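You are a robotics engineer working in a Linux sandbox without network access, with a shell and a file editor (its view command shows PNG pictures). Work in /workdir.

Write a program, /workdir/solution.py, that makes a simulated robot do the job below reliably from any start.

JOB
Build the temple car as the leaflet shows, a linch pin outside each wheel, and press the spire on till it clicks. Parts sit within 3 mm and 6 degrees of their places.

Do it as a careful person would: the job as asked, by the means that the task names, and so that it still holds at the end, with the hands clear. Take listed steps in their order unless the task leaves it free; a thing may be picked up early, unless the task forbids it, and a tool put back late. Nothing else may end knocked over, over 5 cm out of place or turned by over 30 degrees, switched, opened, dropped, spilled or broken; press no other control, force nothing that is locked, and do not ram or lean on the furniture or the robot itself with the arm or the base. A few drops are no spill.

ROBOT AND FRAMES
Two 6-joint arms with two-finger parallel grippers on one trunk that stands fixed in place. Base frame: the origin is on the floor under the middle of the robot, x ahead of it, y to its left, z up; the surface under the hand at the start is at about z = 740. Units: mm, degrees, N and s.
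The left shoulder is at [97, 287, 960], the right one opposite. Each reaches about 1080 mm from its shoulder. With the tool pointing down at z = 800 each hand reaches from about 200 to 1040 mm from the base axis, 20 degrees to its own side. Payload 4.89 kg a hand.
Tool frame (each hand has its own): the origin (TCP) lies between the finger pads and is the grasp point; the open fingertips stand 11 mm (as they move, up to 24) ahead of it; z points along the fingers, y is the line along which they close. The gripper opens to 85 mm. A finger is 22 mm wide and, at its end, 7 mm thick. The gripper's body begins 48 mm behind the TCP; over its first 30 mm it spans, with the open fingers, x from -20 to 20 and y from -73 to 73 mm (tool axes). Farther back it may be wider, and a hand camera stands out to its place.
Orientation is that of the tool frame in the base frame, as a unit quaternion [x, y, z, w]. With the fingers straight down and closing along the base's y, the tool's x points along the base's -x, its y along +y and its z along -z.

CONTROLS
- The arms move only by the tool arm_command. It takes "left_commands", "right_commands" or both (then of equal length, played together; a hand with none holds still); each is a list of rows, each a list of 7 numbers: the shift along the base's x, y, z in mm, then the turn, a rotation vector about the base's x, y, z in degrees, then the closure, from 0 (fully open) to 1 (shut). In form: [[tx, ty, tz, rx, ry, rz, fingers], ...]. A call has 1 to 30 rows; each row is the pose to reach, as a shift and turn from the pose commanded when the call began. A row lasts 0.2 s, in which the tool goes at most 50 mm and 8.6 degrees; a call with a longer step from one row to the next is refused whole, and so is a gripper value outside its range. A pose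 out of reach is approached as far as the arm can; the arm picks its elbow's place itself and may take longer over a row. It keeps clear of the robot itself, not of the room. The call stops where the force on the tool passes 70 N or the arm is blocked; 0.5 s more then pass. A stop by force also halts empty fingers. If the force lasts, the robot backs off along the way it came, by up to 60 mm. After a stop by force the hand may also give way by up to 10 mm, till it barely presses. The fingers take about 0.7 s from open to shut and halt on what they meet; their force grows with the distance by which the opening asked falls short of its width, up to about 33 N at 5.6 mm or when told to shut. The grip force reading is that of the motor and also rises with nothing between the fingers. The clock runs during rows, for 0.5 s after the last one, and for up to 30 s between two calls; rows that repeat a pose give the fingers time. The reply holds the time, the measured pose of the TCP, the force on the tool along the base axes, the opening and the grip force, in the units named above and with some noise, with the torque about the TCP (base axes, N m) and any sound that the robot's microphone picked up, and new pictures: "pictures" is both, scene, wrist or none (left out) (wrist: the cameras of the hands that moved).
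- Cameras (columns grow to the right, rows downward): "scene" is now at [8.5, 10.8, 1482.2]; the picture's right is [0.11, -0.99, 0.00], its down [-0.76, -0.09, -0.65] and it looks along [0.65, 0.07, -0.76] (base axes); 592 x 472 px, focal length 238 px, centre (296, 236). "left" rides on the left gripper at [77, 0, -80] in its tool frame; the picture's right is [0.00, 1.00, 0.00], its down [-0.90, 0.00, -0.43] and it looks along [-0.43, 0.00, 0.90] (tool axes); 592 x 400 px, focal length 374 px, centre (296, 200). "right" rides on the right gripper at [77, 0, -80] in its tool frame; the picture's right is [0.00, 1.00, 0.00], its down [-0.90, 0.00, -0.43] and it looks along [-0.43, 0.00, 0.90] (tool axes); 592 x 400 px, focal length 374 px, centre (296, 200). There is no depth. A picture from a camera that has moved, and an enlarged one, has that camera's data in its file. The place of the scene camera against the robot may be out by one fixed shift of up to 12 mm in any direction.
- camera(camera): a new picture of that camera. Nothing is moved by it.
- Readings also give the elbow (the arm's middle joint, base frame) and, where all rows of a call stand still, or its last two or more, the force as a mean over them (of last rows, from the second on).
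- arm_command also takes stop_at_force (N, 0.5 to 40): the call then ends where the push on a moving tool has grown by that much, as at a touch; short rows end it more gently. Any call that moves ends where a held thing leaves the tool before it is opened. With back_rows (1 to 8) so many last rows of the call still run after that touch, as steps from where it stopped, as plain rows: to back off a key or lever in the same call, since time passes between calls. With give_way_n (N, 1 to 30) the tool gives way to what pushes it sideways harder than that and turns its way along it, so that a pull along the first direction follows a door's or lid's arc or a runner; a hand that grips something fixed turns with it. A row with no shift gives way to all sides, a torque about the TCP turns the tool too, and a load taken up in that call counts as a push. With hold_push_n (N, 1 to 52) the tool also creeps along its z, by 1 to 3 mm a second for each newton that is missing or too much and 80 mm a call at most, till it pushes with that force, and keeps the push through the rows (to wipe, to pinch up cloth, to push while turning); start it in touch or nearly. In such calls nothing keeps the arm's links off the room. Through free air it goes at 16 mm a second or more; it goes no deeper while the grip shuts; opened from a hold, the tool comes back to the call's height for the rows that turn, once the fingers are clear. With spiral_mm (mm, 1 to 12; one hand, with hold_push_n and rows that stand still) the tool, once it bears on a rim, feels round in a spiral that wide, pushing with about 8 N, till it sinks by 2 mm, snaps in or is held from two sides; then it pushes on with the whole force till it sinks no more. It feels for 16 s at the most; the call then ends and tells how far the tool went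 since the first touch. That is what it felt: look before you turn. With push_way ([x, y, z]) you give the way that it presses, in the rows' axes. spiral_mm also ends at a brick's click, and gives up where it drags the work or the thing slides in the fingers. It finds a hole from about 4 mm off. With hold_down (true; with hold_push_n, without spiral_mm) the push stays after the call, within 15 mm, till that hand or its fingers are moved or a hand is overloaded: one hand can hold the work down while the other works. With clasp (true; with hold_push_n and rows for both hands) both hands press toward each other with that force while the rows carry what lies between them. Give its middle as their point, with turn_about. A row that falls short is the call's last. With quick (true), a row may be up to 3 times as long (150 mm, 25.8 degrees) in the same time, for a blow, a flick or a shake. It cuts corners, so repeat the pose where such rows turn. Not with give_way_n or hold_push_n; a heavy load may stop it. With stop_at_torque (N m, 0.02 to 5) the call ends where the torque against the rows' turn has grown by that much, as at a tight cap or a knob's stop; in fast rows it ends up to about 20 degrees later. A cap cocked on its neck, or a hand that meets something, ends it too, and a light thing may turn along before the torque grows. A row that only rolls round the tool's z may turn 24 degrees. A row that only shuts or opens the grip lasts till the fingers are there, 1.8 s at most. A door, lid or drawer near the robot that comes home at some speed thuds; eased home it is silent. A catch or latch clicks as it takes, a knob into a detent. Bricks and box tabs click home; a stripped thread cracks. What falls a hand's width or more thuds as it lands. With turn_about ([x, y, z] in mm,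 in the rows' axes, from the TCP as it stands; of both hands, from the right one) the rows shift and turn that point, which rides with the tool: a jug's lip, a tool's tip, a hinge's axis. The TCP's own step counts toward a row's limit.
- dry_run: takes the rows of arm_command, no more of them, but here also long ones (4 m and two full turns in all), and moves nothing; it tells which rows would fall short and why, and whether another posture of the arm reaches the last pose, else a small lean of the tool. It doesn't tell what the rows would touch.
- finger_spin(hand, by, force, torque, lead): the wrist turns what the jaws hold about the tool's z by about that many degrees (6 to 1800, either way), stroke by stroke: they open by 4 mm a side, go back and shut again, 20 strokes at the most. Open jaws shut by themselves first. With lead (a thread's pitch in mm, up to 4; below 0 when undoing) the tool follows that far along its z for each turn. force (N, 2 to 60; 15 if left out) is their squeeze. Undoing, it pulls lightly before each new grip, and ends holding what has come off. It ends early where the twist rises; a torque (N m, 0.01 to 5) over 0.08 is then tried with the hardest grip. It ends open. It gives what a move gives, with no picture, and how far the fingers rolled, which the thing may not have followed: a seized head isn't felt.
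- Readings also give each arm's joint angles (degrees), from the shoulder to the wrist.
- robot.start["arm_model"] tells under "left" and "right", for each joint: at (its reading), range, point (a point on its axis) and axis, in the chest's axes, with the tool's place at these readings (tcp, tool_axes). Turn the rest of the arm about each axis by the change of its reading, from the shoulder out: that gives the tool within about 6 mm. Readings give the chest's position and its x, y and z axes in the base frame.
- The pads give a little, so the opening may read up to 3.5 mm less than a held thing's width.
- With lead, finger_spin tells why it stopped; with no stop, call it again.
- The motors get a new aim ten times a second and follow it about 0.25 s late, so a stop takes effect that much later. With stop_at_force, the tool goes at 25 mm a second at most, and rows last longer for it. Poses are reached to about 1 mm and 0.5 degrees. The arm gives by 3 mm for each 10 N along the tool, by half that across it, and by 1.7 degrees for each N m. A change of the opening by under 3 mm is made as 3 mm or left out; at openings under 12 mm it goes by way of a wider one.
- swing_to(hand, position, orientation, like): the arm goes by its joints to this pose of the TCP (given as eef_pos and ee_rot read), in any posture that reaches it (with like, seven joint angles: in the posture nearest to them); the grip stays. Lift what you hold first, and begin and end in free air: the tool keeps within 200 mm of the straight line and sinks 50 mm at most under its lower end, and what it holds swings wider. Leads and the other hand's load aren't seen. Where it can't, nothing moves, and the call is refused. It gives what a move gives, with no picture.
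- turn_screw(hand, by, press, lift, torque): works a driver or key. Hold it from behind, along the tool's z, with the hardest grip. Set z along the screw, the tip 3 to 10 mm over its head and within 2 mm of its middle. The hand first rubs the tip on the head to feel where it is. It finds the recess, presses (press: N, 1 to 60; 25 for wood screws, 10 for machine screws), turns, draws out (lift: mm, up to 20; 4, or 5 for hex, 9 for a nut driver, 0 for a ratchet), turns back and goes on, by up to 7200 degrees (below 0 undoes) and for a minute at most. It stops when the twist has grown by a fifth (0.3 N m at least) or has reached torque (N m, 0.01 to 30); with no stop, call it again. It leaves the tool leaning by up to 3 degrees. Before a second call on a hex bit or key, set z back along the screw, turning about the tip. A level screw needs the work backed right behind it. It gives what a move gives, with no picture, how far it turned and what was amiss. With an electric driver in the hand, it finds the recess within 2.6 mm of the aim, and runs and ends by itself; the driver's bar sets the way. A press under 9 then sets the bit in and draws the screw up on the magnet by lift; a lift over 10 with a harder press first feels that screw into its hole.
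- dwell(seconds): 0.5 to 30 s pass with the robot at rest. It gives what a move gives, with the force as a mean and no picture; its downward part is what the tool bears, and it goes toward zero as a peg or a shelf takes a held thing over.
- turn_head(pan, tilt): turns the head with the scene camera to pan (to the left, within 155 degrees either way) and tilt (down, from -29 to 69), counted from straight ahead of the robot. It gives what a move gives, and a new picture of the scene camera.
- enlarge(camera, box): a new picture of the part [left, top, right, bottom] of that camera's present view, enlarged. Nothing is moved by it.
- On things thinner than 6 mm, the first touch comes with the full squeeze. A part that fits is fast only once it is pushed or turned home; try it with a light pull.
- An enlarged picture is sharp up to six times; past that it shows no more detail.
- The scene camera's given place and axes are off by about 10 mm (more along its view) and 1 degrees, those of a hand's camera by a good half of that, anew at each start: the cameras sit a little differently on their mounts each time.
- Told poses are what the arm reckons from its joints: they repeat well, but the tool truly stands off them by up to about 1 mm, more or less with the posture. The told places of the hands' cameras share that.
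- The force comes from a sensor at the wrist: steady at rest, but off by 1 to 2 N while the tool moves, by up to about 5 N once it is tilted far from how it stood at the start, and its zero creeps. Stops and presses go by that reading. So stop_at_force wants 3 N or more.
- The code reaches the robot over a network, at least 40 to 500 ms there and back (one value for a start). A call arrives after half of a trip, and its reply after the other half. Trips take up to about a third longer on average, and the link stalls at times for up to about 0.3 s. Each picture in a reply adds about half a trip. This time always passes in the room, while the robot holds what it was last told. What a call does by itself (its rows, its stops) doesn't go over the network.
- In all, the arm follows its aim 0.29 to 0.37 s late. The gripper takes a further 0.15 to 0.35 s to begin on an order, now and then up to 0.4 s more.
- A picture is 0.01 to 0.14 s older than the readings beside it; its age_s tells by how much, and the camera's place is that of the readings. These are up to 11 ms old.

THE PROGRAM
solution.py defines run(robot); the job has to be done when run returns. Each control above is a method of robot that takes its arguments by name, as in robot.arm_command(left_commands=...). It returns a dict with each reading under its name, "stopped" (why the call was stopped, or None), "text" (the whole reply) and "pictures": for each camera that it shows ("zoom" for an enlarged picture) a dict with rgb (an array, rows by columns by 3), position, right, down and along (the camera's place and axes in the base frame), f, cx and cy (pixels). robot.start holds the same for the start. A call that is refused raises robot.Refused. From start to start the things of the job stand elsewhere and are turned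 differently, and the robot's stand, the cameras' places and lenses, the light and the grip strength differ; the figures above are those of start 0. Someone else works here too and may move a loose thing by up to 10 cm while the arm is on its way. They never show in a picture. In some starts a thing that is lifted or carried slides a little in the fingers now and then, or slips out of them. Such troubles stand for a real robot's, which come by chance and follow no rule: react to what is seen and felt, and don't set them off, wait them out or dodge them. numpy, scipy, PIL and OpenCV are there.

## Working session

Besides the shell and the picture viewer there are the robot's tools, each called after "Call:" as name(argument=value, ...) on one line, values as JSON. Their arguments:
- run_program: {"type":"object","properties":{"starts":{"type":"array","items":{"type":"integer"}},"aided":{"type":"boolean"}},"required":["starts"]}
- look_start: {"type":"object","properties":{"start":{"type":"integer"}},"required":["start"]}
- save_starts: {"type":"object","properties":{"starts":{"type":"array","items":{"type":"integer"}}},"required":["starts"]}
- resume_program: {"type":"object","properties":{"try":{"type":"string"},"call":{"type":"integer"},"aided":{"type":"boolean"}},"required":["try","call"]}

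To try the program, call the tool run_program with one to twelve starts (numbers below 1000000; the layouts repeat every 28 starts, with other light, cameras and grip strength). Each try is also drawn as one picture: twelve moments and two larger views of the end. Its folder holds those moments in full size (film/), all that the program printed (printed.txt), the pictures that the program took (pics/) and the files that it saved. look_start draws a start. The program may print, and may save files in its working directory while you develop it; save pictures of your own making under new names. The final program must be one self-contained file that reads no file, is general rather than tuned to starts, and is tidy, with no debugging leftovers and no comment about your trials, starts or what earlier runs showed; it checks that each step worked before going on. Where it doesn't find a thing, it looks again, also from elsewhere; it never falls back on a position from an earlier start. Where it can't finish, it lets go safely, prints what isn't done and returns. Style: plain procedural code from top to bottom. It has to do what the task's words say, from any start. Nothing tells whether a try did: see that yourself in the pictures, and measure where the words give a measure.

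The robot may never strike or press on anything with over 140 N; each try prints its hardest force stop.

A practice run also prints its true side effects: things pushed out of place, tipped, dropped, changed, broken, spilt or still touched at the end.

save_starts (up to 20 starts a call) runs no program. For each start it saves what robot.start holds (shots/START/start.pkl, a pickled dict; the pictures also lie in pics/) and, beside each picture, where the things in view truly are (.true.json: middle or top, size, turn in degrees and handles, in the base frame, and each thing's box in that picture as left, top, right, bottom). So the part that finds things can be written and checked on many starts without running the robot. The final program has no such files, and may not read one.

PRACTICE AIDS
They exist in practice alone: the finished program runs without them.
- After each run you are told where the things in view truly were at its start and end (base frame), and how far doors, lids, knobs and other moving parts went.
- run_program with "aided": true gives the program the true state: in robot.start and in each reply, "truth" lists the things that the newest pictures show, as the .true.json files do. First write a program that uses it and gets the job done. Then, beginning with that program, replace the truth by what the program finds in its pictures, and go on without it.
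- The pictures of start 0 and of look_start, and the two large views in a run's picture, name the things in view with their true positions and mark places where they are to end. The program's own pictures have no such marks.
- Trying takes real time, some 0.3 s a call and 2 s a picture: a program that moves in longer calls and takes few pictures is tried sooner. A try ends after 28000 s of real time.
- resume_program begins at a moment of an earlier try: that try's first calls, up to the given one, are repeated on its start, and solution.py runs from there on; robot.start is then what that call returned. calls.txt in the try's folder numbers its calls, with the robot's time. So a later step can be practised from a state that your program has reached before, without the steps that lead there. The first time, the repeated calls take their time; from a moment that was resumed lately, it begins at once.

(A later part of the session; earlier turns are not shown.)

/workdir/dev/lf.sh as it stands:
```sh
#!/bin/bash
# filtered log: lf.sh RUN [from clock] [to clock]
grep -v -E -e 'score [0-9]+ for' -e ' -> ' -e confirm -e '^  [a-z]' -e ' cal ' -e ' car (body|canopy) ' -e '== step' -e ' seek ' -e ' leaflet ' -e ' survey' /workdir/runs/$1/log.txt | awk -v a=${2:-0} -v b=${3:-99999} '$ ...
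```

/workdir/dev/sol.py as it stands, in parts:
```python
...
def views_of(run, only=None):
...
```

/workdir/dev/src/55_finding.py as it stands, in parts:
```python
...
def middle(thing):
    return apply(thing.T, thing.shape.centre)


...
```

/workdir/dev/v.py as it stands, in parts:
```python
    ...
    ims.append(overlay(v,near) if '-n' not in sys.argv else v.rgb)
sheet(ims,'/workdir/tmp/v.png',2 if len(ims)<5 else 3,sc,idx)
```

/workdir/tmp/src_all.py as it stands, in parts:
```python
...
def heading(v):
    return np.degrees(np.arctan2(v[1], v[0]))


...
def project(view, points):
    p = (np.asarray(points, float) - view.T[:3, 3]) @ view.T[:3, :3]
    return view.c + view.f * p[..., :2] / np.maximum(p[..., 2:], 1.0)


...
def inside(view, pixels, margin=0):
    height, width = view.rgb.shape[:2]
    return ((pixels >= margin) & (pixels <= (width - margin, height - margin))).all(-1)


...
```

Call:
run_program(starts=[15,24], aided=true)

```text
start 15: the program ran to its end; ended at 2531 s after 1154 calls; force stops 0; side effects: none; picture: runs/034_start15/film.png
truly, at the start (base frame, mm): car body middle [775.0, -100.0, 779.0], turned -90.0 degrees; car wheel middle [637.0, -24.0, 768.0], turned 67.0 degrees; linch pin middle [763.0, 91.0, 749.0], turned 78.0 degrees; car pillar middle [630.0, 180.0, 787.0], turned -90.0 degrees; car wheel middle [882.0, 51.0, 768.0], turned 115.0 degrees; linch pin middle [970.0, 136.0, 746.0], turned 97.0 degrees; car pillar middle [690.0, 180.0, 787.0], turned -90.0 degrees; car wheel middle [634.0, -140.0, 768.0], turned -45.0 degrees; linch pin middle [709.0, -255.0, 746.0], turned 135.0 degrees; car pillar middle [630.0, -380.0, 787.0], turned -90.0 degrees; car wheel middle [655.0, -468.0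, 768.0], turned 110.0 degrees; linch pin middle [848.0, -498.0, 746.0], turned -44.0 degrees; car pillar middle [690.0, -380.0, 787.0], turned -90.0 degrees; little brass urn middle [898.0, -138.0, 765.0], turned -19.0 degrees; car canopy middle [806.0, 307.0, 795.0], turned -139.0 degrees; green roof tier middle [829.0, -408.0, 752.0], turned 88.0 degrees
truly, at the end (base frame, mm): car body middle [732.0, -47.0, 779.0], turned -97.0 degrees; car wheel middle [784.0, 4.0, 771.0], turned 83.0 degrees; car pillar middle [705.0, -12.0, 853.0], turned -97.0 degrees; car wheel middle [693.0, 14.0, 771.0], turned 83.0 degrees; car pillar middle [767.0, -19.0, 853.0], turned -81.0 degrees; car wheel middle [771.0, -108.0, 771.0], turned -97.0 degrees; linch pin middle [770.0, -128.0, 777.0], turned 168.0 degrees; car pillar middle [759.0, -81.0, 853.0], turned -67.0 degrees; car wheel middle [680.0, -97.0, 771.0], turned 83.0 degrees; linch pin middle [677.0, -117.0, 777.0], turned -177.0 degrees; car pillar middle [697.0, -74.0, 853.0], turned -67.0 degrees; little brass urn middle [731.0, -46.0, 831.0], turned -11.0 degrees; car canopy middle [733.0, -47.0, 943.0], turned 173.0 degrees; green roof tier middle [734.0, -47.0, 927.0], turned 113.0 degrees; red roof tier middle [733.0, -47.0, 951.0], turned 158.0 degrees; yellow roof tier middle [734.0, -47.0, 975.0], turned 141.0 degrees
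Setback: the wheel does not go into its place
Setback: the wheel does not go into its place
Setback: the wheel does not go into its place
Setback: the wheel does not go into its place
Setback: the wheel does not go into its place
Setback: the wheel does not go into its place
Setback: the wheel does not go into its place
Setback: the wheel does not go into its place
Setback: the wheel does not go into its place
Setback: the pin cannot be got at where it lies
The temple car is built and its spire has clicked.

start 24: the program ran to its end; ended at 841 s after 231 calls; force stops 0; side effects: none; picture: runs/034_start24/film.png
truly, at the start (base frame, mm): car body middle [801.0, -160.0, 779.0], turned 100.0 degrees; car wheel middle [800.0, 70.0, 751.0], turned 44.0 degrees; linch pin middle [646.0, 100.0, 748.0], turned 94.0 degrees; car pillar middle [630.0, 180.0, 787.0], turned -90.0 degrees; car wheel middle [839.0, 25.0, 768.0], turned -34.0 degrees; linch pin middle [656.0, 340.0, 746.0], turned -24.0 degrees; car pillar middle [690.0, 180.0, 787.0], turned -90.0 degrees; car wheel middle [945.0, -481.0, 768.0], turned -71.0 degrees; linch pin middle [628.0, -184.0, 746.0], turned -55.0 degrees; car pillar middle [630.0, -380.0, 787.0], turned -90.0 degrees; car wheel middle [759.0, -370.0, 768.0], turned 162.0 degrees; car pillar middle [690.0, -380.0, 787.0], turned -90.0 degrees; little brass urn middle [605.0, 248.0, 765.0], turned -101.0 degrees; car canopy middle [817.0, 322.0, 795.0], turned 168.0 degrees; green roof tier middle [856.0, -392.0, 752.0], turned -98.0 degrees; red roof tier middle [945.0, 180.0, 752.0], turned 171.0 degrees
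truly, at the end (base frame, mm): car body middle [720.0, -65.0, 779.0], turned 111.0 degrees; car wheel middle [783.0, -101.0, 771.0], turned 111.0 degrees; car pillar middle [630.0, 180.0, 787.0], turned -90.0 degrees; car wheel middle [698.0, -134.0, 771.0], turned -69.0 degrees; linch pin middle [791.0, -119.0, 777.0], turned -158.0 degrees; car pillar middle [690.0, 180.0, 787.0], turned -90.0 degrees; car wheel middle [657.0, -28.0, 771.0], turned -69.0 degrees; linch pin middle [650.0, -11.0, 777.0], turned 114.0 degrees; car pillar middle [630.0, -380.0, 787.0], turned -90.0 degrees; car wheel middle [743.0, 5.0, 771.0], turned 111.0 degrees; linch pin middle [736.0, 22.0, 777.0], turned 115.0 degrees; car pillar middle [690.0, -380.0, 787.0], turned -90.0 degrees; little brass urn middle [605.0, 248.0, 765.0], turned -101.0 degrees; car canopy middle [817.0, 322.0, 795.0], turned 168.0 degrees; green roof tier middle [875.0, -415.0, 752.0], turned -99.0 degrees; red roof tier middle [945.0, 180.0, 752.0], turned 171.0 degrees
Setback: the pin cannot be got at where it lies
Setback: the pin cannot be got at where it lies
Setback: the pin cannot be got at where it lies
Setback: the pin cannot be got at where it lies
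Setback: the pin cannot be got at where it lies
Setback: the pin cannot be got at where it lies
Setback: the pin cannot be got at where it lies
Setback: the pin cannot be got at where it lies
Setback: the pin cannot be got at where it lies
Not done: pin not mounted; urn not mounted; pillar not mounted; pillar not mounted; pillar not mounted; pillar not mounted; canopy not mounted; green tier not mounted; red tier not mounted; yellow tier not mounted; spire not mounted; spire not clicked
```

```bash
cd /workdir/dev; W=170 ./lf.sh 034_start15 90 620 | grep -v " load " | head -70; echo; W=170 ./lf.sh 034_start24 | grep -E "pin|site|TROUBLE" | tail -32
```

```text
 99.1 c44 v21 site (array([-20., -20., 0.]), 0.0, np.float64(4.888561808316412), False, ['wheel', 'wheel'])
 99.1 c44 v21 move aside wheel [638. -23. 768.] 2
 127.2 c47 v22 pick left wheel [637.9 -23.4 767.9] spare gap 14.87 open 23 yaw 156.49 slant 12.0
 139.1 c52 v23 put down wheel [910. 200. 767.91]
 152.5 c59 v25 site (array([-20., -20., 0.]), 0.0, np.float64(-2.8), False, ['wheel'])
 152.5 c59 v25 move aside wheel [ 634. -140. 768.] 2
 162.1 c62 v26 pick right wheel [ 634.1 -140. 767.9] spare gap 40.0 open 23 yaw -134.37 slant 0.0
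 170.9 c66 v27 put down wheel [ 760. -520. 767.9]
 179.1 c70 v28 stop: stopped in row 4 (right hand): the force on the tool changed by as much as was asked; the commanded {'right': [0.5, -0.5, 0.7]}
 184.3 c73 v29 site (array([-20., -20., 0.]), 0.0, np.float64(-3.8), False, [])
 211.3 c85 v32 slid True False [0.74 0.88 0. ] 0.05
 211.3 c85 v32 site (array([0., 0., 0.]), 0.0, np.float64(1.2), False, [])
 222.2 c88 v33 pick right wheel [ 655.1 -466.9 767.9] mount gap 40.0 open 68.5 yaw -70.35 slant 0.0
 236.8 c94 v35 mount right wheel 2 gap 2.05 yaw -87.68
 241.7 c97 v36 stop: stopped in row 7 (right hand): the force on the tool changed by as much as was asked; the commanded {'right': [0.3, 0.2, -0.4]}
 244.1 c97 v36 wheel stage True [-0.8 0.08 -0.4 ]
 244.1 c97 v36 insert wheel (0, 0) out 38.76 at [0.37 0.74] F [-0.1 0.4 -0.8]
 250.8 c100 v37 mount right wheel 2 gap 2.08 yaw -88.4
 255.7 c103 v38 stop: stopped in row 6 (right hand): the force on the tool changed by as much as was asked; the commanded {'right': [0.6, 0.2, 0.2]}
 258.0 c103 v38 wheel stage True [-0.3 -0.41 -0.29]
 258.0 c103 v38 insert wheel (0, 0) out 40.44 at [-0.11 0.05] F [ 0.4 0.3 -0.3]
 264.5 c106 v39 mount right wheel 2 gap 1.17 yaw -89.02
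 269.5 c108 v40 put down wheel [ 655. -220. 767.92]
 275.6 c112 v41 stop: stopped in row 4 (right hand): the force on the tool changed by as much as was asked; the commanded {'right': [0.3, -0.3, 0.7]}
 286.5 c117 v43 pick right wheel [ 758.4 -518.4 767.9] mount gap 35.63 open 68.5 yaw -90.1 slant 0.0
 301.2 c123 v45 mount right wheel 2 gap 2.14 yaw -89.12
 305.2 c126 v46 stop: stopped in row 6 (right hand): the force on the tool changed by as much as was asked; the commanded {'right': [0.6, 0.2, -0.4]}
 307.4 c126 v46 wheel stage True [-0.7 -0.2 -0.2]
 307.4 c126 v46 insert wheel (0, 0) out 40.58 at [-0.35 0.12] F [ 0.2 0.2 -0.7]
 312.5 c129 v47 mount right wheel 2 gap 2.06 yaw -89.47
 316.5 c132 v48 stop: stopped in row 6 (right hand): the force on the tool changed by as much as was asked; the commanded {'right': [0.6, 0.1, -0.2]}
 318.7 c132 v48 wheel stage True [-0.3 -0.4 0.1]
 318.7 c132 v48 insert wheel (0, 0) out 41.03 at [-0.7 0.18] F [ 0.4 -0.1 -0.3]
 323.8 c135 v49 mount right wheel 2 gap 1.88 yaw -90.04
 327.7 c138 v50 stop: stopped in row 7 (right hand): the force on the tool changed by as much as was asked; the commanded {'right': [0.5, 0.1, -0.2]}
 330.0 c138 v50 wheel stage True [-0.5 -0.2 -0. ]
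 330.0 c138 v50 insert wheel (1.2, 0) out 39.02 at [ 1.58 -0.71] F [ 0.2 0. -0.5]
 335.6 c141 v51 mount right wheel 2 gap 1.31 yaw -90.0
 339.6 c144 v52 stop: stopped in row 6 (right hand): the force on the tool changed by as much as was asked; the commanded {'right': [0.4, 0.2, 0.3]}
 341.8 c144 v52 wheel stage True [ 0.2 -0.1 -0.2]
 341.8 c144 v52 insert wheel (-1.2, 0) out 41.27 at [-1.08 0.1 ] F [0.1 0.2 0.2]
 343.3 c145 v52 TROUBLE the wheel does not go into its place 
 346.3 c146 v52 put down wheel [ 715. -480. 767.95]
 353.8 c150 v53 stop: stopped in row 4 (right hand): the force on the tool changed by as much as was asked; the commanded {'right': [0.8, 0.2, 1.0]}
 368.5 c157 v56 pick right wheel [ 654.6 -219.5 767.9] mount gap 33.24 open 68.5 yaw -60.05 slant 0.0
 381.2 c163 v58 mount right wheel 2 gap 2.32 yaw -91.14
 386.1 c166 v59 stop: stopped in row 6 (right hand): the force on the tool changed by as much as was asked; the commanded {'right': [0.6, 0.2, -0.1]}
 388.4 c166 v59 wheel stage True [-0.7 0.1 -0.1]
 388.4 c166 v59 insert wheel (0, 0) out 39.55 at [-0.62 0.41] F [-0.1 0.1 -0.7]
 395.1 c169 v60 mount right wheel 2 gap 2.25 yaw -91.48
 400.0 c172 v61 stop: stopped in row 6 (right hand): the force on the tool changed by as much as was asked; the commanded {'right': [0.7, 0.4, 0.0]}
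 402.3 c172 v61 wheel stage True [-0.1 -0.09 -0.6 ]
 402.3 c172 v61 insert wheel (0, 0) out 39.97 at [0.4 0.46] F [ 0.1 0.6 -0.1]
 408.8 c175 v62 mount right wheel 2 gap 1.96 yaw -92.2
 413.8 c178 v63 stop: stopped in row 8 (right hand): the force on the tool changed by as much as was asked; the commanded {'right': [0.2, 0.1, 0.8]}
 416.5 c178 v63 wheel stage True [0.8 0.2 0.11]
 416.5 c178 v63 insert wheel (1.2, 0) out 32.06 at [ 1.47 -0.22] F [-0.2 -0.1 0.8]
 423.1 c181 v64 mount right wheel 2 gap 1.54 yaw -92.45
 428.0 c184 v65 stop: stopped in row 6 (right hand): the force on the tool changed by as much as was asked; the commanded {'right': [0.4, 0.5, 1.4]}
 430.2 c184 v65 wheel stage True [ 1.3 0.12 -0.6 ]
 430.2 c184 v65 insert wheel (-1.2, 0) out 41.03 at [-1.09 0.52] F [-0.1 0.6 1.3]
 431.8 c185 v65 TROUBLE the wheel does not go into its place 
 434.7 c186 v65 put down wheel [ 790. -220. 767.95]
 440.1 c190 v66 stop: stopped in row 4 (right hand): the force on the tool changed by as much as was asked; the commanded {'right': [0.4, -0.2, 0.7]}
 458.4 c198 v69 pick left wheel [882.4 51.4 767.9] mount gap 6.37 open 68.5 yaw 115.42 slant 0.0
 472.4 c204 v71 mount left wheel 0 gap 3.38 yaw 86.83
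 480.2 c207 v72 wheel stage False [0.6 0.44 0.68]
 482.6 c208 v72 insert wheel (0, 0) out 0.32 at [ 0.35 -0.4 ] F [ 0. 0. -0.5]
 486.4 c211 v73 seated wheel 0 share 0.94 n 250 score 1.84 at [ 0.43 -0.13 0.64] tilt 0.2
 490.3 c213 v74 pick left wheel [914.2 199.3 767.9] mount gap 40.0 open 68.5 yaw 90.29 slant 0.0

 512.4 c194 v69 load right right pin share 0.83 60 moved [-0.32 -0.08 0.54] [-0. -0.04 0.76] w 4.8
 525.9 c201 v71 load left left pin share 0.88 57 moved [-0.07 -0.21 0.02] [ 0.29 -0.34 0.03] w 12.0
 536.9 c204 v72 mount left pin 5 gap 2.63 yaw 110.66
 541.8 c206 v73 load left left pin share 0.96 46 moved [-0.02 0.06 0.06] [0.06 0.23 0. ] w 12.0
 546.2 c207 v73 insert pin (0, 0) out -0.01 at [ 0.39 -0.29] F [ 0.8 -0.1 -0.8]
 550.2 c210 v74 seated pin 5 share 0.97 n 34 score 1.82 at [-0.45 0.51 -1.06] tilt 1.1
 550.2 c210 v74 move aside pin [645. 99. 746.] 0
 550.2 c210 v74 TROUBLE the pin cannot be got at where it lies 
 580.8 c212 v75 site (array([0., 0., 0.]), 0.0, np.float64(0.0), False, [])
 580.8 c212 v75 move aside pin [645. 99. 746.] 0
 580.8 c212 v75 TROUBLE the pin cannot be got at where it lies 
 612.5 c214 v76 site (array([0., 0., 0.]), 0.0, np.float64(0.0), False, [])
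 612.5 c214 v76 move aside pin [645. 99. 746.] 0
 612.5 c214 v76 TROUBLE the pin cannot be got at where it lies 
 644.2 c216 v77 site (array([0., 0., 0.]), 0.0, np.float64(0.0), False, [])
 644.2 c216 v77 move aside pin [645. 99. 746.] 0
 644.2 c216 v77 TROUBLE the pin cannot be got at where it lies 
 675.9 c218 v78 site (array([0., 0., 0.]), 0.0, np.float64(0.0), False, [])
 675.9 c218 v78 move aside pin [645. 99. 746.] 0
 675.9 c218 v78 TROUBLE the pin cannot be got at where it lies 
 707.6 c220 v79 site (array([0., 0., 0.]), 0.0, np.float64(0.0), False, [])
 707.6 c220 v79 move aside pin [645. 99. 746.] 0
 707.6 c220 v79 TROUBLE the pin cannot be got at where it lies 
 739.3 c222 v80 site (array([0., 0., 0.]), 0.0, np.float64(0.0), False, [])
 739.3 c222 v80 move aside pin [645. 99. 746.] 0
 739.3 c222 v80 TROUBLE the pin cannot be got at where it lies 
 771.0 c224 v81 site (array([0., 0., 0.]), 0.0, np.float64(0.0), False, [])
 771.0 c224 v81 move aside pin [645. 99. 746.] 0
 771.0 c224 v81 TROUBLE the pin cannot be got at where it lies 
 802.7 c226 v82 site (array([0., 0., 0.]), 0.0, np.float64(0.0), False, [])
 802.7 c226 v82 move aside pin [645. 99. 746.] 0
 802.7 c226 v82 TROUBLE the pin cannot be got at where it lies 
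```

```bash
cd /workdir/dev; export OMP_NUM_THREADS=1; grep -A32 "survey" ../runs/034_start15/log.txt | head -32 | cut -c1-80 | paste - - ; python3 v.py 034_start15 35,36,45,46 1; cp ../tmp/v.png ../tmp/v15.png; cat > /tmp/a.py <<'EOF'
from sol import *
import glob
vs=views_of('034_start24')
ims=[]
P=np.array([645,99,746.])
c=[(np.linalg.norm(v.T[:3,3]-P)/v.f,i) for i,v in enumerate(vs) if inside(v,project(v,P[None]),40)[0] and (P-v.T[:3,3])@v.T[:3,2]>0]
for _,i in sorted(c)[:6]:
    v=vs[i]; p=project(v,P[None])[0].astype(int); r=int(50*v.f/np.linalg.norm(v.T[:3,3]-P))
    im=np.pad(v.rgb,((r,r),(r,r),(0,0)))[p[1]:p[1]+2*r,p[0]:p[0]+2*r]
    im=cv2.resize(im,(380,380),interpolation=cv2.INTER_CUBIC); cv2.putText(im,str(i),(4,14),0,0.5,(0,255,255)); ims.append(im)
cv2.imwrite('/workdir/tmp/v.png',np.vstack([np.hstack(ims[:3]),np.hstack(ims[3:6])])[...,::-1])
v=vs[-1]
for t in v.things:
    if np.linalg.norm(middle(t)-P)<120: print(t.name,t.state,middle(t).round(1),round(heading(t.T[:3,0])),round(heading(t.T[:3,2])))
print([t for v in vs[:25] for t in v.truth or [] if 'pin' in t['name'] and abs(t['centre'][0]-646)<3][:1])
EOF
python3 - < /tmp/a.py; sed -n 49,68p src/20_parts.py; sed -n 107,140p src/20_parts.py
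```

```text
  99.1 c44 v21 survey 	  leaflet [1061. -139.  869.] tilt 31 0.00 
  body [748. -33. 778.] tilt 0 0.64 	  canopy [806. 308. 794.] tilt 0 0.83 
  green tier [ 829. -407.  751.] tilt 0 0.72 	  pillar rack [660. 180. 745.] tilt 0 0.91 
  red tier [648. 264. 751.] tilt 0 0.96 	  pillar rack [ 661. -379.  745.] tilt 0 0.77 
  pin rack [ 851. -304.  749.] tilt 0 0.80 	  pin rack [850. 105. 749.] tilt 0 0.70 
  wheel [ 655. -469.  768.] tilt 90 0.80 	  wheel [638. -23. 768.] tilt 90 0.72 
  wheel [883.  53. 768.] tilt 90 0.71 	  wheel [ 634. -140.  768.] tilt 90 0.72 
  yellow tier [ 674. -579.  751.] tilt 0 0.86 	  wheel rack [736.  99. 743.] tilt 0 0.59 
  wheel rack [637.  99. 743.] tilt 0 0.76 	  spire [ 895. -242.  752.] tilt 85 0.62 
  wheel rack [ 637. -299.  743.] tilt 0 0.62 	  urn [ 898. -137.  764.] tilt 0 0.88 
  wheel rack [ 735. -299.  743.] tilt 0 0.59 	  pillar [630. 179. 786.] tilt 0 0.84 
  pillar [690. 179. 786.] tilt 0 0.84 	  pillar [ 630. -379.  786.] tilt 0 0.60 
  pillar [ 690. -379.  786.] tilt 0 0.59 	  pin [ 848. -497.  745.] tilt 90 0.82 
  pin [ 710. -255.  745.] tilt 90 0.79 	  pin [970. 136. 745.] tilt 90 0.83 
  pin [763.  91. 745.] tilt 90 0.63	  99.1 c44 v21 site (array([-20., -20.,   0.]), 0.0, np.float64(4.88856180831641
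  99.1 c44 v21 move aside wheel [638. -23. 768.] 2	 127.2 c47 v22 pick left wheel [637.9 -23.4 767.9] spare gap 14.87 open 23 yaw 1
pillar rack fixed [658.9 178.5 745.7] 0 110
wheel rack fixed [634.8  97.4 743.7] 0 -65
wheel rack fixed [731.8  99.5 743.7] 0 -156
pillar loose [628.8 178.4 786.7] 0 142
pillar loose [689.1 178.4 786.7] 0 156
pin mounted [648.6 -11.6 775.8] 111 178
pin loose [644.9  99.4 745.6] 10 11
[{'name': 'linch pin', 'centre': [646.0, 100.0, 748.0], 'size': [12.0, 12.0, 35.0], 'yaw': 94.0, 'tilt': 67, 'foot_top_z': [734.0, 761.0]}]
            [spot((a * POST, b * POST, 10), 5.6, HOLE) for a, b in CORNERS]),
        'green tier': tier_shape(46, 42, 26, GREEN),
        'red tier': tier_shape(37, 33.5, 20, RED),
        'yellow tier': tier_shape(28, 25, 14, GOLD),
        'spire': solid([lathe((0, 12, HOLE), (5.2, 12, HOLE), (5.2, 2, GOLD), (7, 0, GOLD), (11, 0, GOLD),
                              (11, 14, GOLD), (8, 14, GOLD), (12, 19, GOLD), (11.5, 24, GOLD), (4, 29, GOLD),
                              (7, 32, GOLD), (3, 35.7, GOLD), (0.5, 46, GOLD), (0, 46, GOLD))]),
        'pillar rack': solid([], [block((-45, 45), (-13, 13), (0, 12), WOOD)]),
        'pin rack': solid([], [block((-38, 38), (-12, 12), (0, 21), WOOD)],
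                          [spot((s * 25.5, 0, 21), 3, HOLE) for s in (1, -1)]),
        'wheel rack': solid([], [block((-21, 21), (7, 13), (0, 8), WOOD), block((-21, 21), (-13, -7), (0, 8), WOOD),
                                 block((20, 26), (-7, 7), (0, 5), WOOD), block((-26, -20), (-7, 7), (0, 5), WOOD)]),
        'leaflet': solid([], [block((0, 2), (-215, 215), (0, 305), CREAM)]),
    }


SHAPES = kit_shapes()

RACKS = ('pillar rack', 'pin rack', 'wheel rack')
ON_MAST = ('green tier', 'red tier', 'yellow tier', 'spire')
# The first grip is the one for mounting; 'give' grips leave room for it; 'spare' ones only move the part.
GRIPS = {
    'wheel': [grip('mount', 'side', 0, 57.5, 8, 6.5), grip('give', 'top', 0, 57.5, 7),
              *side_grips('spare', (0, 10), 57.5, 5), grip('spare', 'ends', 0, 12, -13)],
    'pin': [grip('mount', 'top', 29, 12, 5.5, 4), *side_grips('give', (5,), 4.8, 6),
            *side_grips('spare', (33, 39), 12, 6), *side_grips('spare', (-2, -5), 4.8, 6), *end_grips(35, 6),
            grip('spare', 'bottom', 7, 4.8, 6)],
    'urn': [grip('mount', 'top', 24, 31.5, 7), *side_grips('give', (-1,), 23.4, 8),
            *side_grips('spare', (24, 31), 31.5, 8)],
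    'pillar': [grip('mount', 'top', 73, 15.8, 8), *side_grips('give', (33, 16), 15.8, 7),
               *side_grips('spare', (57, 74), 15.8, 7)],
    'canopy': [grip('mount', 'top', 82, 10, 12), *side_grips('spare', (55,), 10, 9)],
    'green tier': [grip('mount', 'top', 20, 52, 5)],
    'red tier': [grip('mount', 'top', 20, 40, 5), rim_grip(74)],
    'yellow tier': [grip('mount', 'top', 20, 28, 5), rim_grip(56)],
    'spire': [grip('mount', 'top', 21, 24, 5), *side_grips('give', (0,), 22, 8), *side_grips('spare', (-6,), 22, 8),
              *side_grips('spare', (22, 29), 24, 8), *end_grips(46, 8)],
}


def leaflet_steps():
    """The places on the body in the leaflet's order; each part goes in against its own z, for `stroke` mm."""
    roof = DECK + 70
    places = [('wheel', shift(a * 56.5, b * AXLE_OFFSET, AXLE_HEIGHT) @ turn('y', 90 * a), 42.5) for a, b in CORNERS]
    places += [('pin', shift(a * PIN_PLACE, b * AXLE_OFFSET, AXLE_HEIGHT - 12), 19) for a, b in CORNERS]
    places += [('urn', shift(0, 0, DECK - 12), 12)]
    places += [('pillar', shift(a * POST, b * POST, DECK - PEG), PEG) for a, b in CORNERS]
    places += [('canopy', shift(0, 0, roof), PEG)]
    places += [(name, shift(0, 0, roof + DRUM + k * TIER), MAST - DRUM - k * TIER)
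               for k, name in enumerate(ON_MAST)]
    return [Bag(name=name, seat=seat, stroke=stroke, part=None, seen=False, felt=False)
            for name, seat, stroke in places]
```

View /workdir/tmp/v15.png

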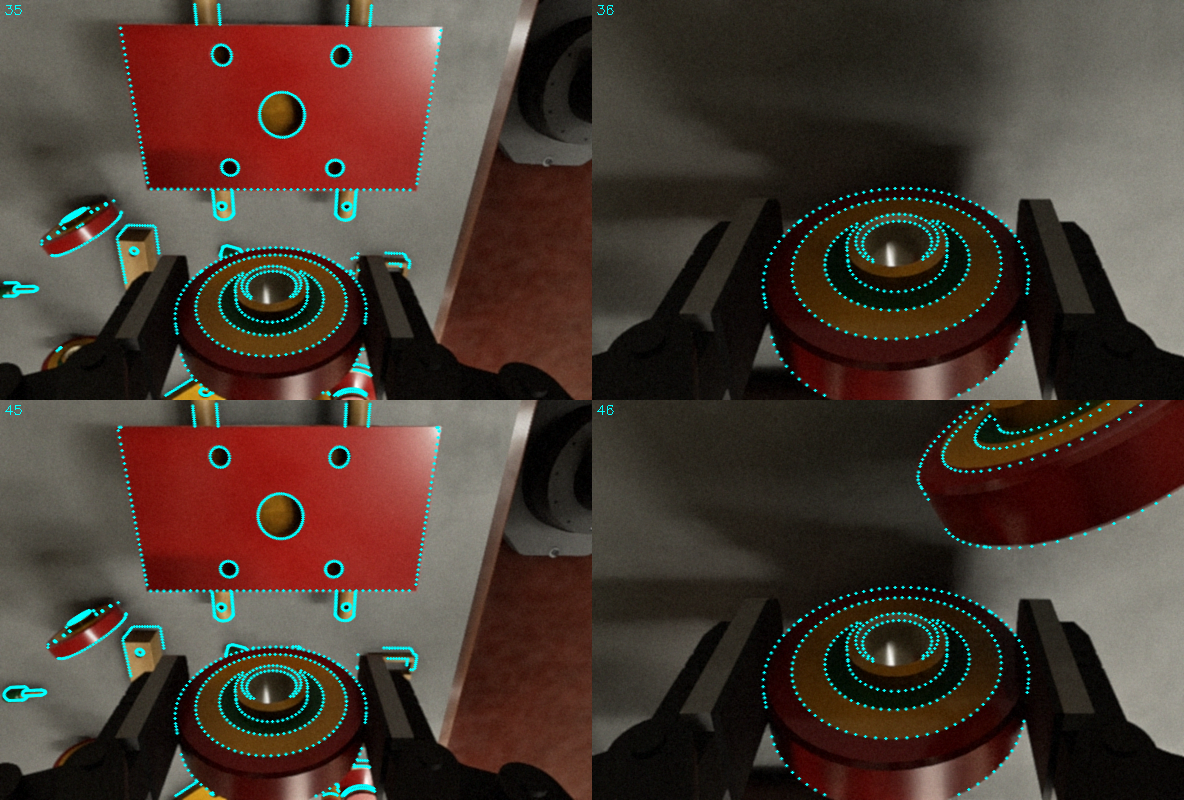

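View /workdir/tmp/v.png

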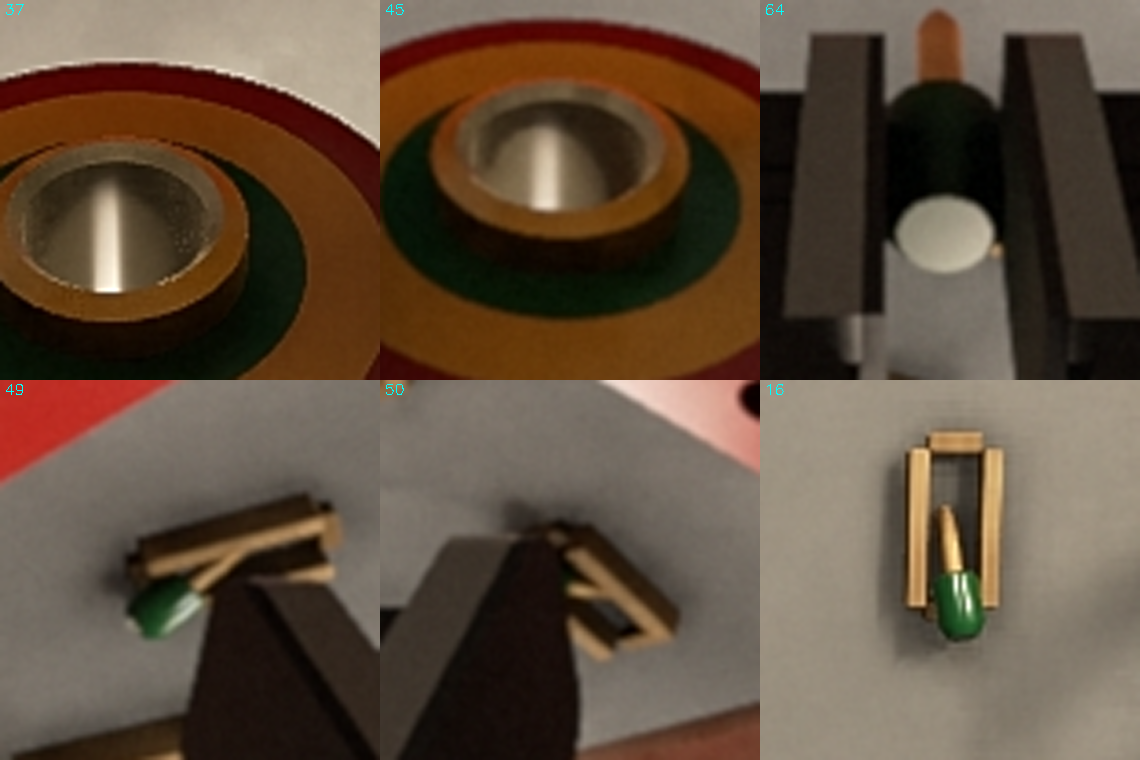

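```bash
cd /workdir/dev; grep -E " cal | fix | deck | seek |v[0-9] .*car body|v1[0-4] .*car body" ../runs/034_start15/log.txt | head -32 | cut -c1-200; cat > /tmp/a.py <<'EOF'
from sol import *
vs=views_of('034_start15',range(0,48))
for i,v in enumerate(vs[:48]):
    b=[(t['centre'],t['yaw']) for t in v.truth or [] if 'body' in t['name']]
    if i<16 or i in (35,45): print(i,v.hand,v.clock,b,[middle(t).round(1) for t in v.things if t.name=='body'])
EOF
python3 - < /tmp/a.py; grep -n -A32 "^def solve_mount" src/30_vision.py; grep -E " fix " ../runs/03[012]*/log.txt | sed -e 's/.*fix//' | head -24 | cut -c1-150
```

```text
  11.7 c5 v1 seek [-25. -15.   0.] 2.0 0.91
  11.7 c5 v1 car body 0.98 666 moved [ 0.2   0.06 -0.77] 0.48
  17.4 c7 v2 cal right [-7.5 12.  -1.8] 0.93
  20.8 c9 v3 cal right [-7.6  4.4 -0.9] 0.97
  24.2 c11 v4 cal right [ 0.1 -0.4 -2.1] 0.99
  27.6 c13 v5 cal right [ 8.1  4.3 -1.7] 0.99
  31.0 c15 v6 cal right [ 7.2 12.7 -1.6] 0.93
  38.9 c18 v6 deck right False -7.92 [-0.1 -0.5  0.2]
  40.0 c19 v6 fix right [ 6.51  1.19 -2.69] [ 0.08  0.39 -0.04] [775.12 -99.95 741.32] [0.12 0.23 0.07 0.83 0.42]
  49.3 c22 v7 seek [-27.5  60.    0. ] 2.0 0.91
  49.3 c22 v7 car body 0.99 639 moved [1.17 1.24 0.18] 0.32
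  55.0 c24 v8 cal left [4.  9.6 1.5] 0.93
  58.4 c26 v9 cal left [5.4 2.9 0.8] 0.99
  61.8 c28 v10 cal left [-0.  -0.1  1.6] 0.99
  65.2 c30 v11 cal left [-6.1  1.9  0.6] 0.93
  68.7 c32 v12 cal left [-6.3  7.7  0.9] 0.94
  72.1 c34 v13 cal left [-2.1 11.7  1. ] 0.96
  79.0 c37 v13 deck left True 0.7 [ 0.3 -0.3  0.9]
  80.1 c38 v13 fix left [5.96 0.33 2.05] [ 0.37  0.04 -0.01] [748.05 -33.24 738.89] [0.53 0.49 0.36 0.2  0.31 0.17]
 192.4 c76 v30 seek [0. 0. 0.] 0.0 0.94
 211.3 c85 v32 seek [0. 0. 0.] 0.0 0.91
 363.1 c155 v55 seek [2.5 2.5 0. ] 0.0 0.93
 447.8 c195 v68 seek [0.  2.5 0. ] 0.0 0.92
 664.7 c296 v101 seek [0.  2.5 0. ] 2.0 0.94
 806.3 c365 v124 seek [0.  2.5 0. ] 0.0 0.94
 890.2 c405 v137 seek [2.5 2.5 0. ] 2.0 0.93
1032.8 c474 v160 seek [2.5 2.5 0. ] 2.0 0.94
1117.4 c514 v173 seek [0.  2.5 0. ] 2.0 0.94
1267.6 c589 v198 seek [0.  2.5 0. ] 0.0 0.94
1408.8 c656 v220 seek [0.  2.5 0. ] 0.0 0.93
1656.8 c753 v255 seek [ 0.  -2.5  0. ] 0.0 0.86
1667.2 c756 v256 seek [0. 0. 0.] 0.0 0.88
0 scene 6.2 [([775.0, -100.0, 779.0], -90.0)] []
1 right 11.7 [([775.0, -100.0, 779.0], -90.0)] [array([799.9, -93.4, 779. ])]
2 right 17.4 [([775.0, -100.0, 779.0], -90.0)] [array([ 775.1, -108.3,  779. ])]
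3 right 20.8 [([775.0, -100.0, 779.0], -90.0)] [array([ 775.1, -108.3,  779. ])]
4 right 24.2 [([775.0, -100.0, 779.0], -90.0)] [array([ 775.1, -108.3,  779. ])]
5 right 27.6 [([775.0, -100.0, 779.0], -90.0)] [array([ 775.1, -108.3,  779. ])]
6 right 31.0 [([775.0, -100.0, 779.0], -90.0)] [array([ 775.1, -108.3,  779. ])]
7 left 49.3 [([748.0, -33.0, 779.0], -88.0)] [array([ 775.1, -100. ,  780.3])]
8 left 55.0 [([748.0, -33.0, 779.0], -88.0)] [array([748.8, -38.7, 779. ])]
9 left 58.4 [([748.0, -33.0, 779.0], -88.0)] [array([748.8, -38.7, 779. ])]
10 left 61.8 [([748.0, -33.0, 779.0], -88.0)] [array([748.8, -38.7, 779. ])]
11 left 65.2 [([748.0, -33.0, 779.0], -88.0)] [array([748.8, -38.7, 779. ])]
12 left 68.7 [([748.0, -33.0, 779.0], -88.0)] [array([748.8, -38.7, 779. ])]
13 left 72.1 [([748.0, -33.0, 779.0], -88.0)] [array([748.8, -38.7, 779. ])]
14 left 90.4 [([748.0, -33.0, 779.0], -88.0)] [array([748.1, -33.2, 777.9])]
15 right 90.4 [([748.0, -33.0, 779.0], -88.0)] [array([748.1, -33.2, 777.9])]
35 right 236.8 [([729.0, -53.0, 779.0], -88.0)] [array([728.8, -52.4, 777.9])]
45 right 301.2 [([730.0, -50.0, 779.0], -89.0)] [array([730.4, -49.2, 777.9])]
186:def solve_mount(views, fits, T, doubt):
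187-    """The camera correction and the body's level pose, its height within `doubt`, that reconcile single views."""
188-    centre = SHAPES['body'].centre
189-    posture = np.diag([0.35 ** 2] * 3 + [np.radians(0.08) ** 2] * 3)
190-    seen = [inverse(view.T) @ found.T for view, found in zip(views, fits)]
191-    weights = [np.linalg.cholesky(np.linalg.inv(np.linalg.inv(found.certainty + 1e-3 * np.eye(6)) + posture)).T
192-               for found in fits]
193-
194-    def unpack(x):
195-        return shift(x[:3]) @ rotation(x[3:6]), shift(x[6:9]) @ about(T[:3, 3], turn('z', x[9])) @ T
196-
197-    def errors(x):
198-        fix, body = unpack(x)
199-        out = [x[:3] / 6, x[3:6] / np.radians(0.8), x[8:9] / doubt]
200-        for view, M, W in zip(views, seen, weights):
201-            there = view.told @ fix @ M
202-            out.append(W @ np.r_[apply(there, centre) - apply(body, centre), rotation_vector(there @ inverse(body))])
203-        return np.concatenate(out)
204-
205-    return unpack(least_squares(errors, np.zeros(10), loss='soft_l1', f_scale=2, x_scale='jac').x)
 left [-1.85  6.2   5.39] [-0.    0.57  0.74] [580.09  42.86 739.61] [0.22 0.54 0.27 0.14 0.08 0.31]
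 right [-3.19 -5.18 12.92] [ 0.18 -0.13  0.01] [579.77  42.81 739.88] [0.14 0.11 0.12 0.74 0.32 0.51]
 right [-1.47  0.94 -1.31] [ 0.39  0.28 -0.03] [668.42  11.21 739.8 ] [0.39 0.19 0.21 0.36 0.32 0.2 ]
 left [  9.17  -1.83 -14.25] [-0.11  0.15  0.51] [668.89  10.97 740.3 ] [0.26 0.58 0.11 0.42 0.38 0.19]
 left [-4.13  2.67  4.74] [-0.37  0.13 -0.38] [735.56  11.9  739.9 ] [0.4  0.51 0.47 0.22 0.2  0.51]
 right [-1.05  3.51  2.49] [0.28 0.22 0.04] [735.82  11.58 740.  ] [0.25 0.3  0.16 0.28 0.21 0.64]
 left [-2.02 -0.48  0.76] [0.21 0.54 0.12] [671.74  74.05 740.  ] [0.16 0.53 0.57 0.18 0.37 0.29]
 right [-6.33  3.86 -0.05] [-0.27 -0.41  0.25] [672.98  74.68 740.19] [0.3  0.32 0.39 0.62 0.36 0.6 ]
 left [-5.4   2.32 17.54] [-0.37 -0.14 -0.88] [633.53  35.3  740.  ] [0.39 0.46 0.13 0.19 0.18 0.06]
 right [ 2.77  0.37 -6.06] [-0.31 -0.52 -0.3 ] [633.03  35.12 739.4 ] [0.18 0.24 0.15 0.4  0.36 0.27]
 right [-2.51 -0.73  0.1 ] [ 0.36 -0.21  0.24] [734.24 -24.87 739.7 ] [0.19 0.19 0.12 0.34 0.35 0.11]
 left [ 0.61 -2.08  6.16] [-0.19  0.29 -0.03] [734.11 -25.16 739.9 ] [0.27 0.4  0.23 0.21 0.26 0.12]
 right [-2.56  5.21 16.31] [-0.27 -0.58  0.42] [840.67 -93.92 739.89] [0.27 0.28 0.14 0.27 0.25]
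 left [ 0.97 -2.82  4.5 ] [-0.01 -0.29  0.03] [840.98 -93.75 740.09] [0.18 0.18 0.37 0.46 0.2  0.37]
 right [-2.64  1.25 14.48] [ 0.14 -0.15 -0.05] [701.25  -4.66 740.  ] [0.7  0.1  0.43 0.69 0.5  0.3 ]
 left [ 3.41  2.1  -7.19] [-0.02  0.35 -0.03] [701.18  -4.9  739.7 ] [0.51 0.34 0.14 0.28 0.59 0.1 ]
 right [-3.97 -2.15 10.32] [ 0.02 -0.44 -0.17] [778.88 -56.1  739.2 ] [0.26 0.24 0.32 0.33 0.31 0.31]
 left [1.05 0.74 0.24] [-0.33 -0.16 -0.08] [779.84 -56.77 739.89] [0.25 0.39 0.62 0.34 0.21 0.36]
 left [ 0.79 -5.29 21.47] [0.36 0.02 0.19] [756.65  -8.98 739.7 ] [0.35 0.17 0.2  0.24 0.57 0.37]
 right [-2.5   5.02 -6.48] [-0.17 -0.39  0.23] [757.14  -9.82 739.6 ] [0.42 0.4  0.25 0.21 0.45 0.44]
 right [ 2.76 -3.31 18.18] [-0.25 -0.19 -0.03] [ 706.78 -108.68  740.3 ] [0.15 0.16 0.07 0.22 0.3 ]
 left [-1.97  3.04  7.98] [-0.26  0.59 -0.55] [ 706.15 -108.09  739.4 ] [0.35 0.42 0.45 0.58 0.16 0.44]
 right [-1.79  0.34 -7.13] [-0.28  0.47 -0.  ] [619.41 -16.1  739.9 ] [0.43 0.28 0.14 0.41 0.25 0.22]
 left [-1.36 -5.08 -8.92] [-0.27 -0.34 -0.06] [619.62 -15.48 739.7 ] [0.2  0.7  0.16 0.39 0.23 0.44]
```

```bash
cd /workdir; ls dev dev/src; wc -l dev/src/*; ls runs | tail -20
```

```text
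dev:
base0.py
base1.py
build.py
dims.py
dims2.py
ed.py
fake.py
final.py
lf.sh
lg.py
mkresume.py
sol.py
src
sumlog.sh
t1.py
t10.py
t11.py
t12.py
t13.py
t14.py
t15.py
t16.py
t17.py
t18.py
t19.py
t2.py
t20.py
t21.py
t3.py
t4.py
t5.py
t6.py
t7.py
t8.py
t9.py
v.py
x_close.py
x_drop.py
x_gather.py
x_resume.py
x_run.py
x_survey.py
x_trace.py

dev/src:
00_head.py
05_trace.py
10_geometry.py
20_parts.py
30_vision.py
40_arms.py
50_motion.py
55_finding.py
60_looking.py
70_handling.py
75_site.py
80_mounting.py
90_job.py
    23 dev/src/00_head.py
     3 dev/src/05_trace.py
   230 dev/src/10_geometry.py
   138 dev/src/20_parts.py
   205 dev/src/30_vision.py
   149 dev/src/40_arms.py
   206 dev/src/50_motion.py
   407 dev/src/55_finding.py
   316 dev/src/60_looking.py
   457 dev/src/70_handling.py
   177 dev/src/75_site.py
   393 dev/src/80_mounting.py
   124 dev/src/90_job.py
  2828 total
032_start152
032_start153
032_start168
032_start169
032_start174
032_start175
033_start14
033_start15
033_start16
033_start17
033_start18
033_start19
033_start20
033_start21
033_start22
033_start23
033_start24
033_start25
034_start15
034_start24
```

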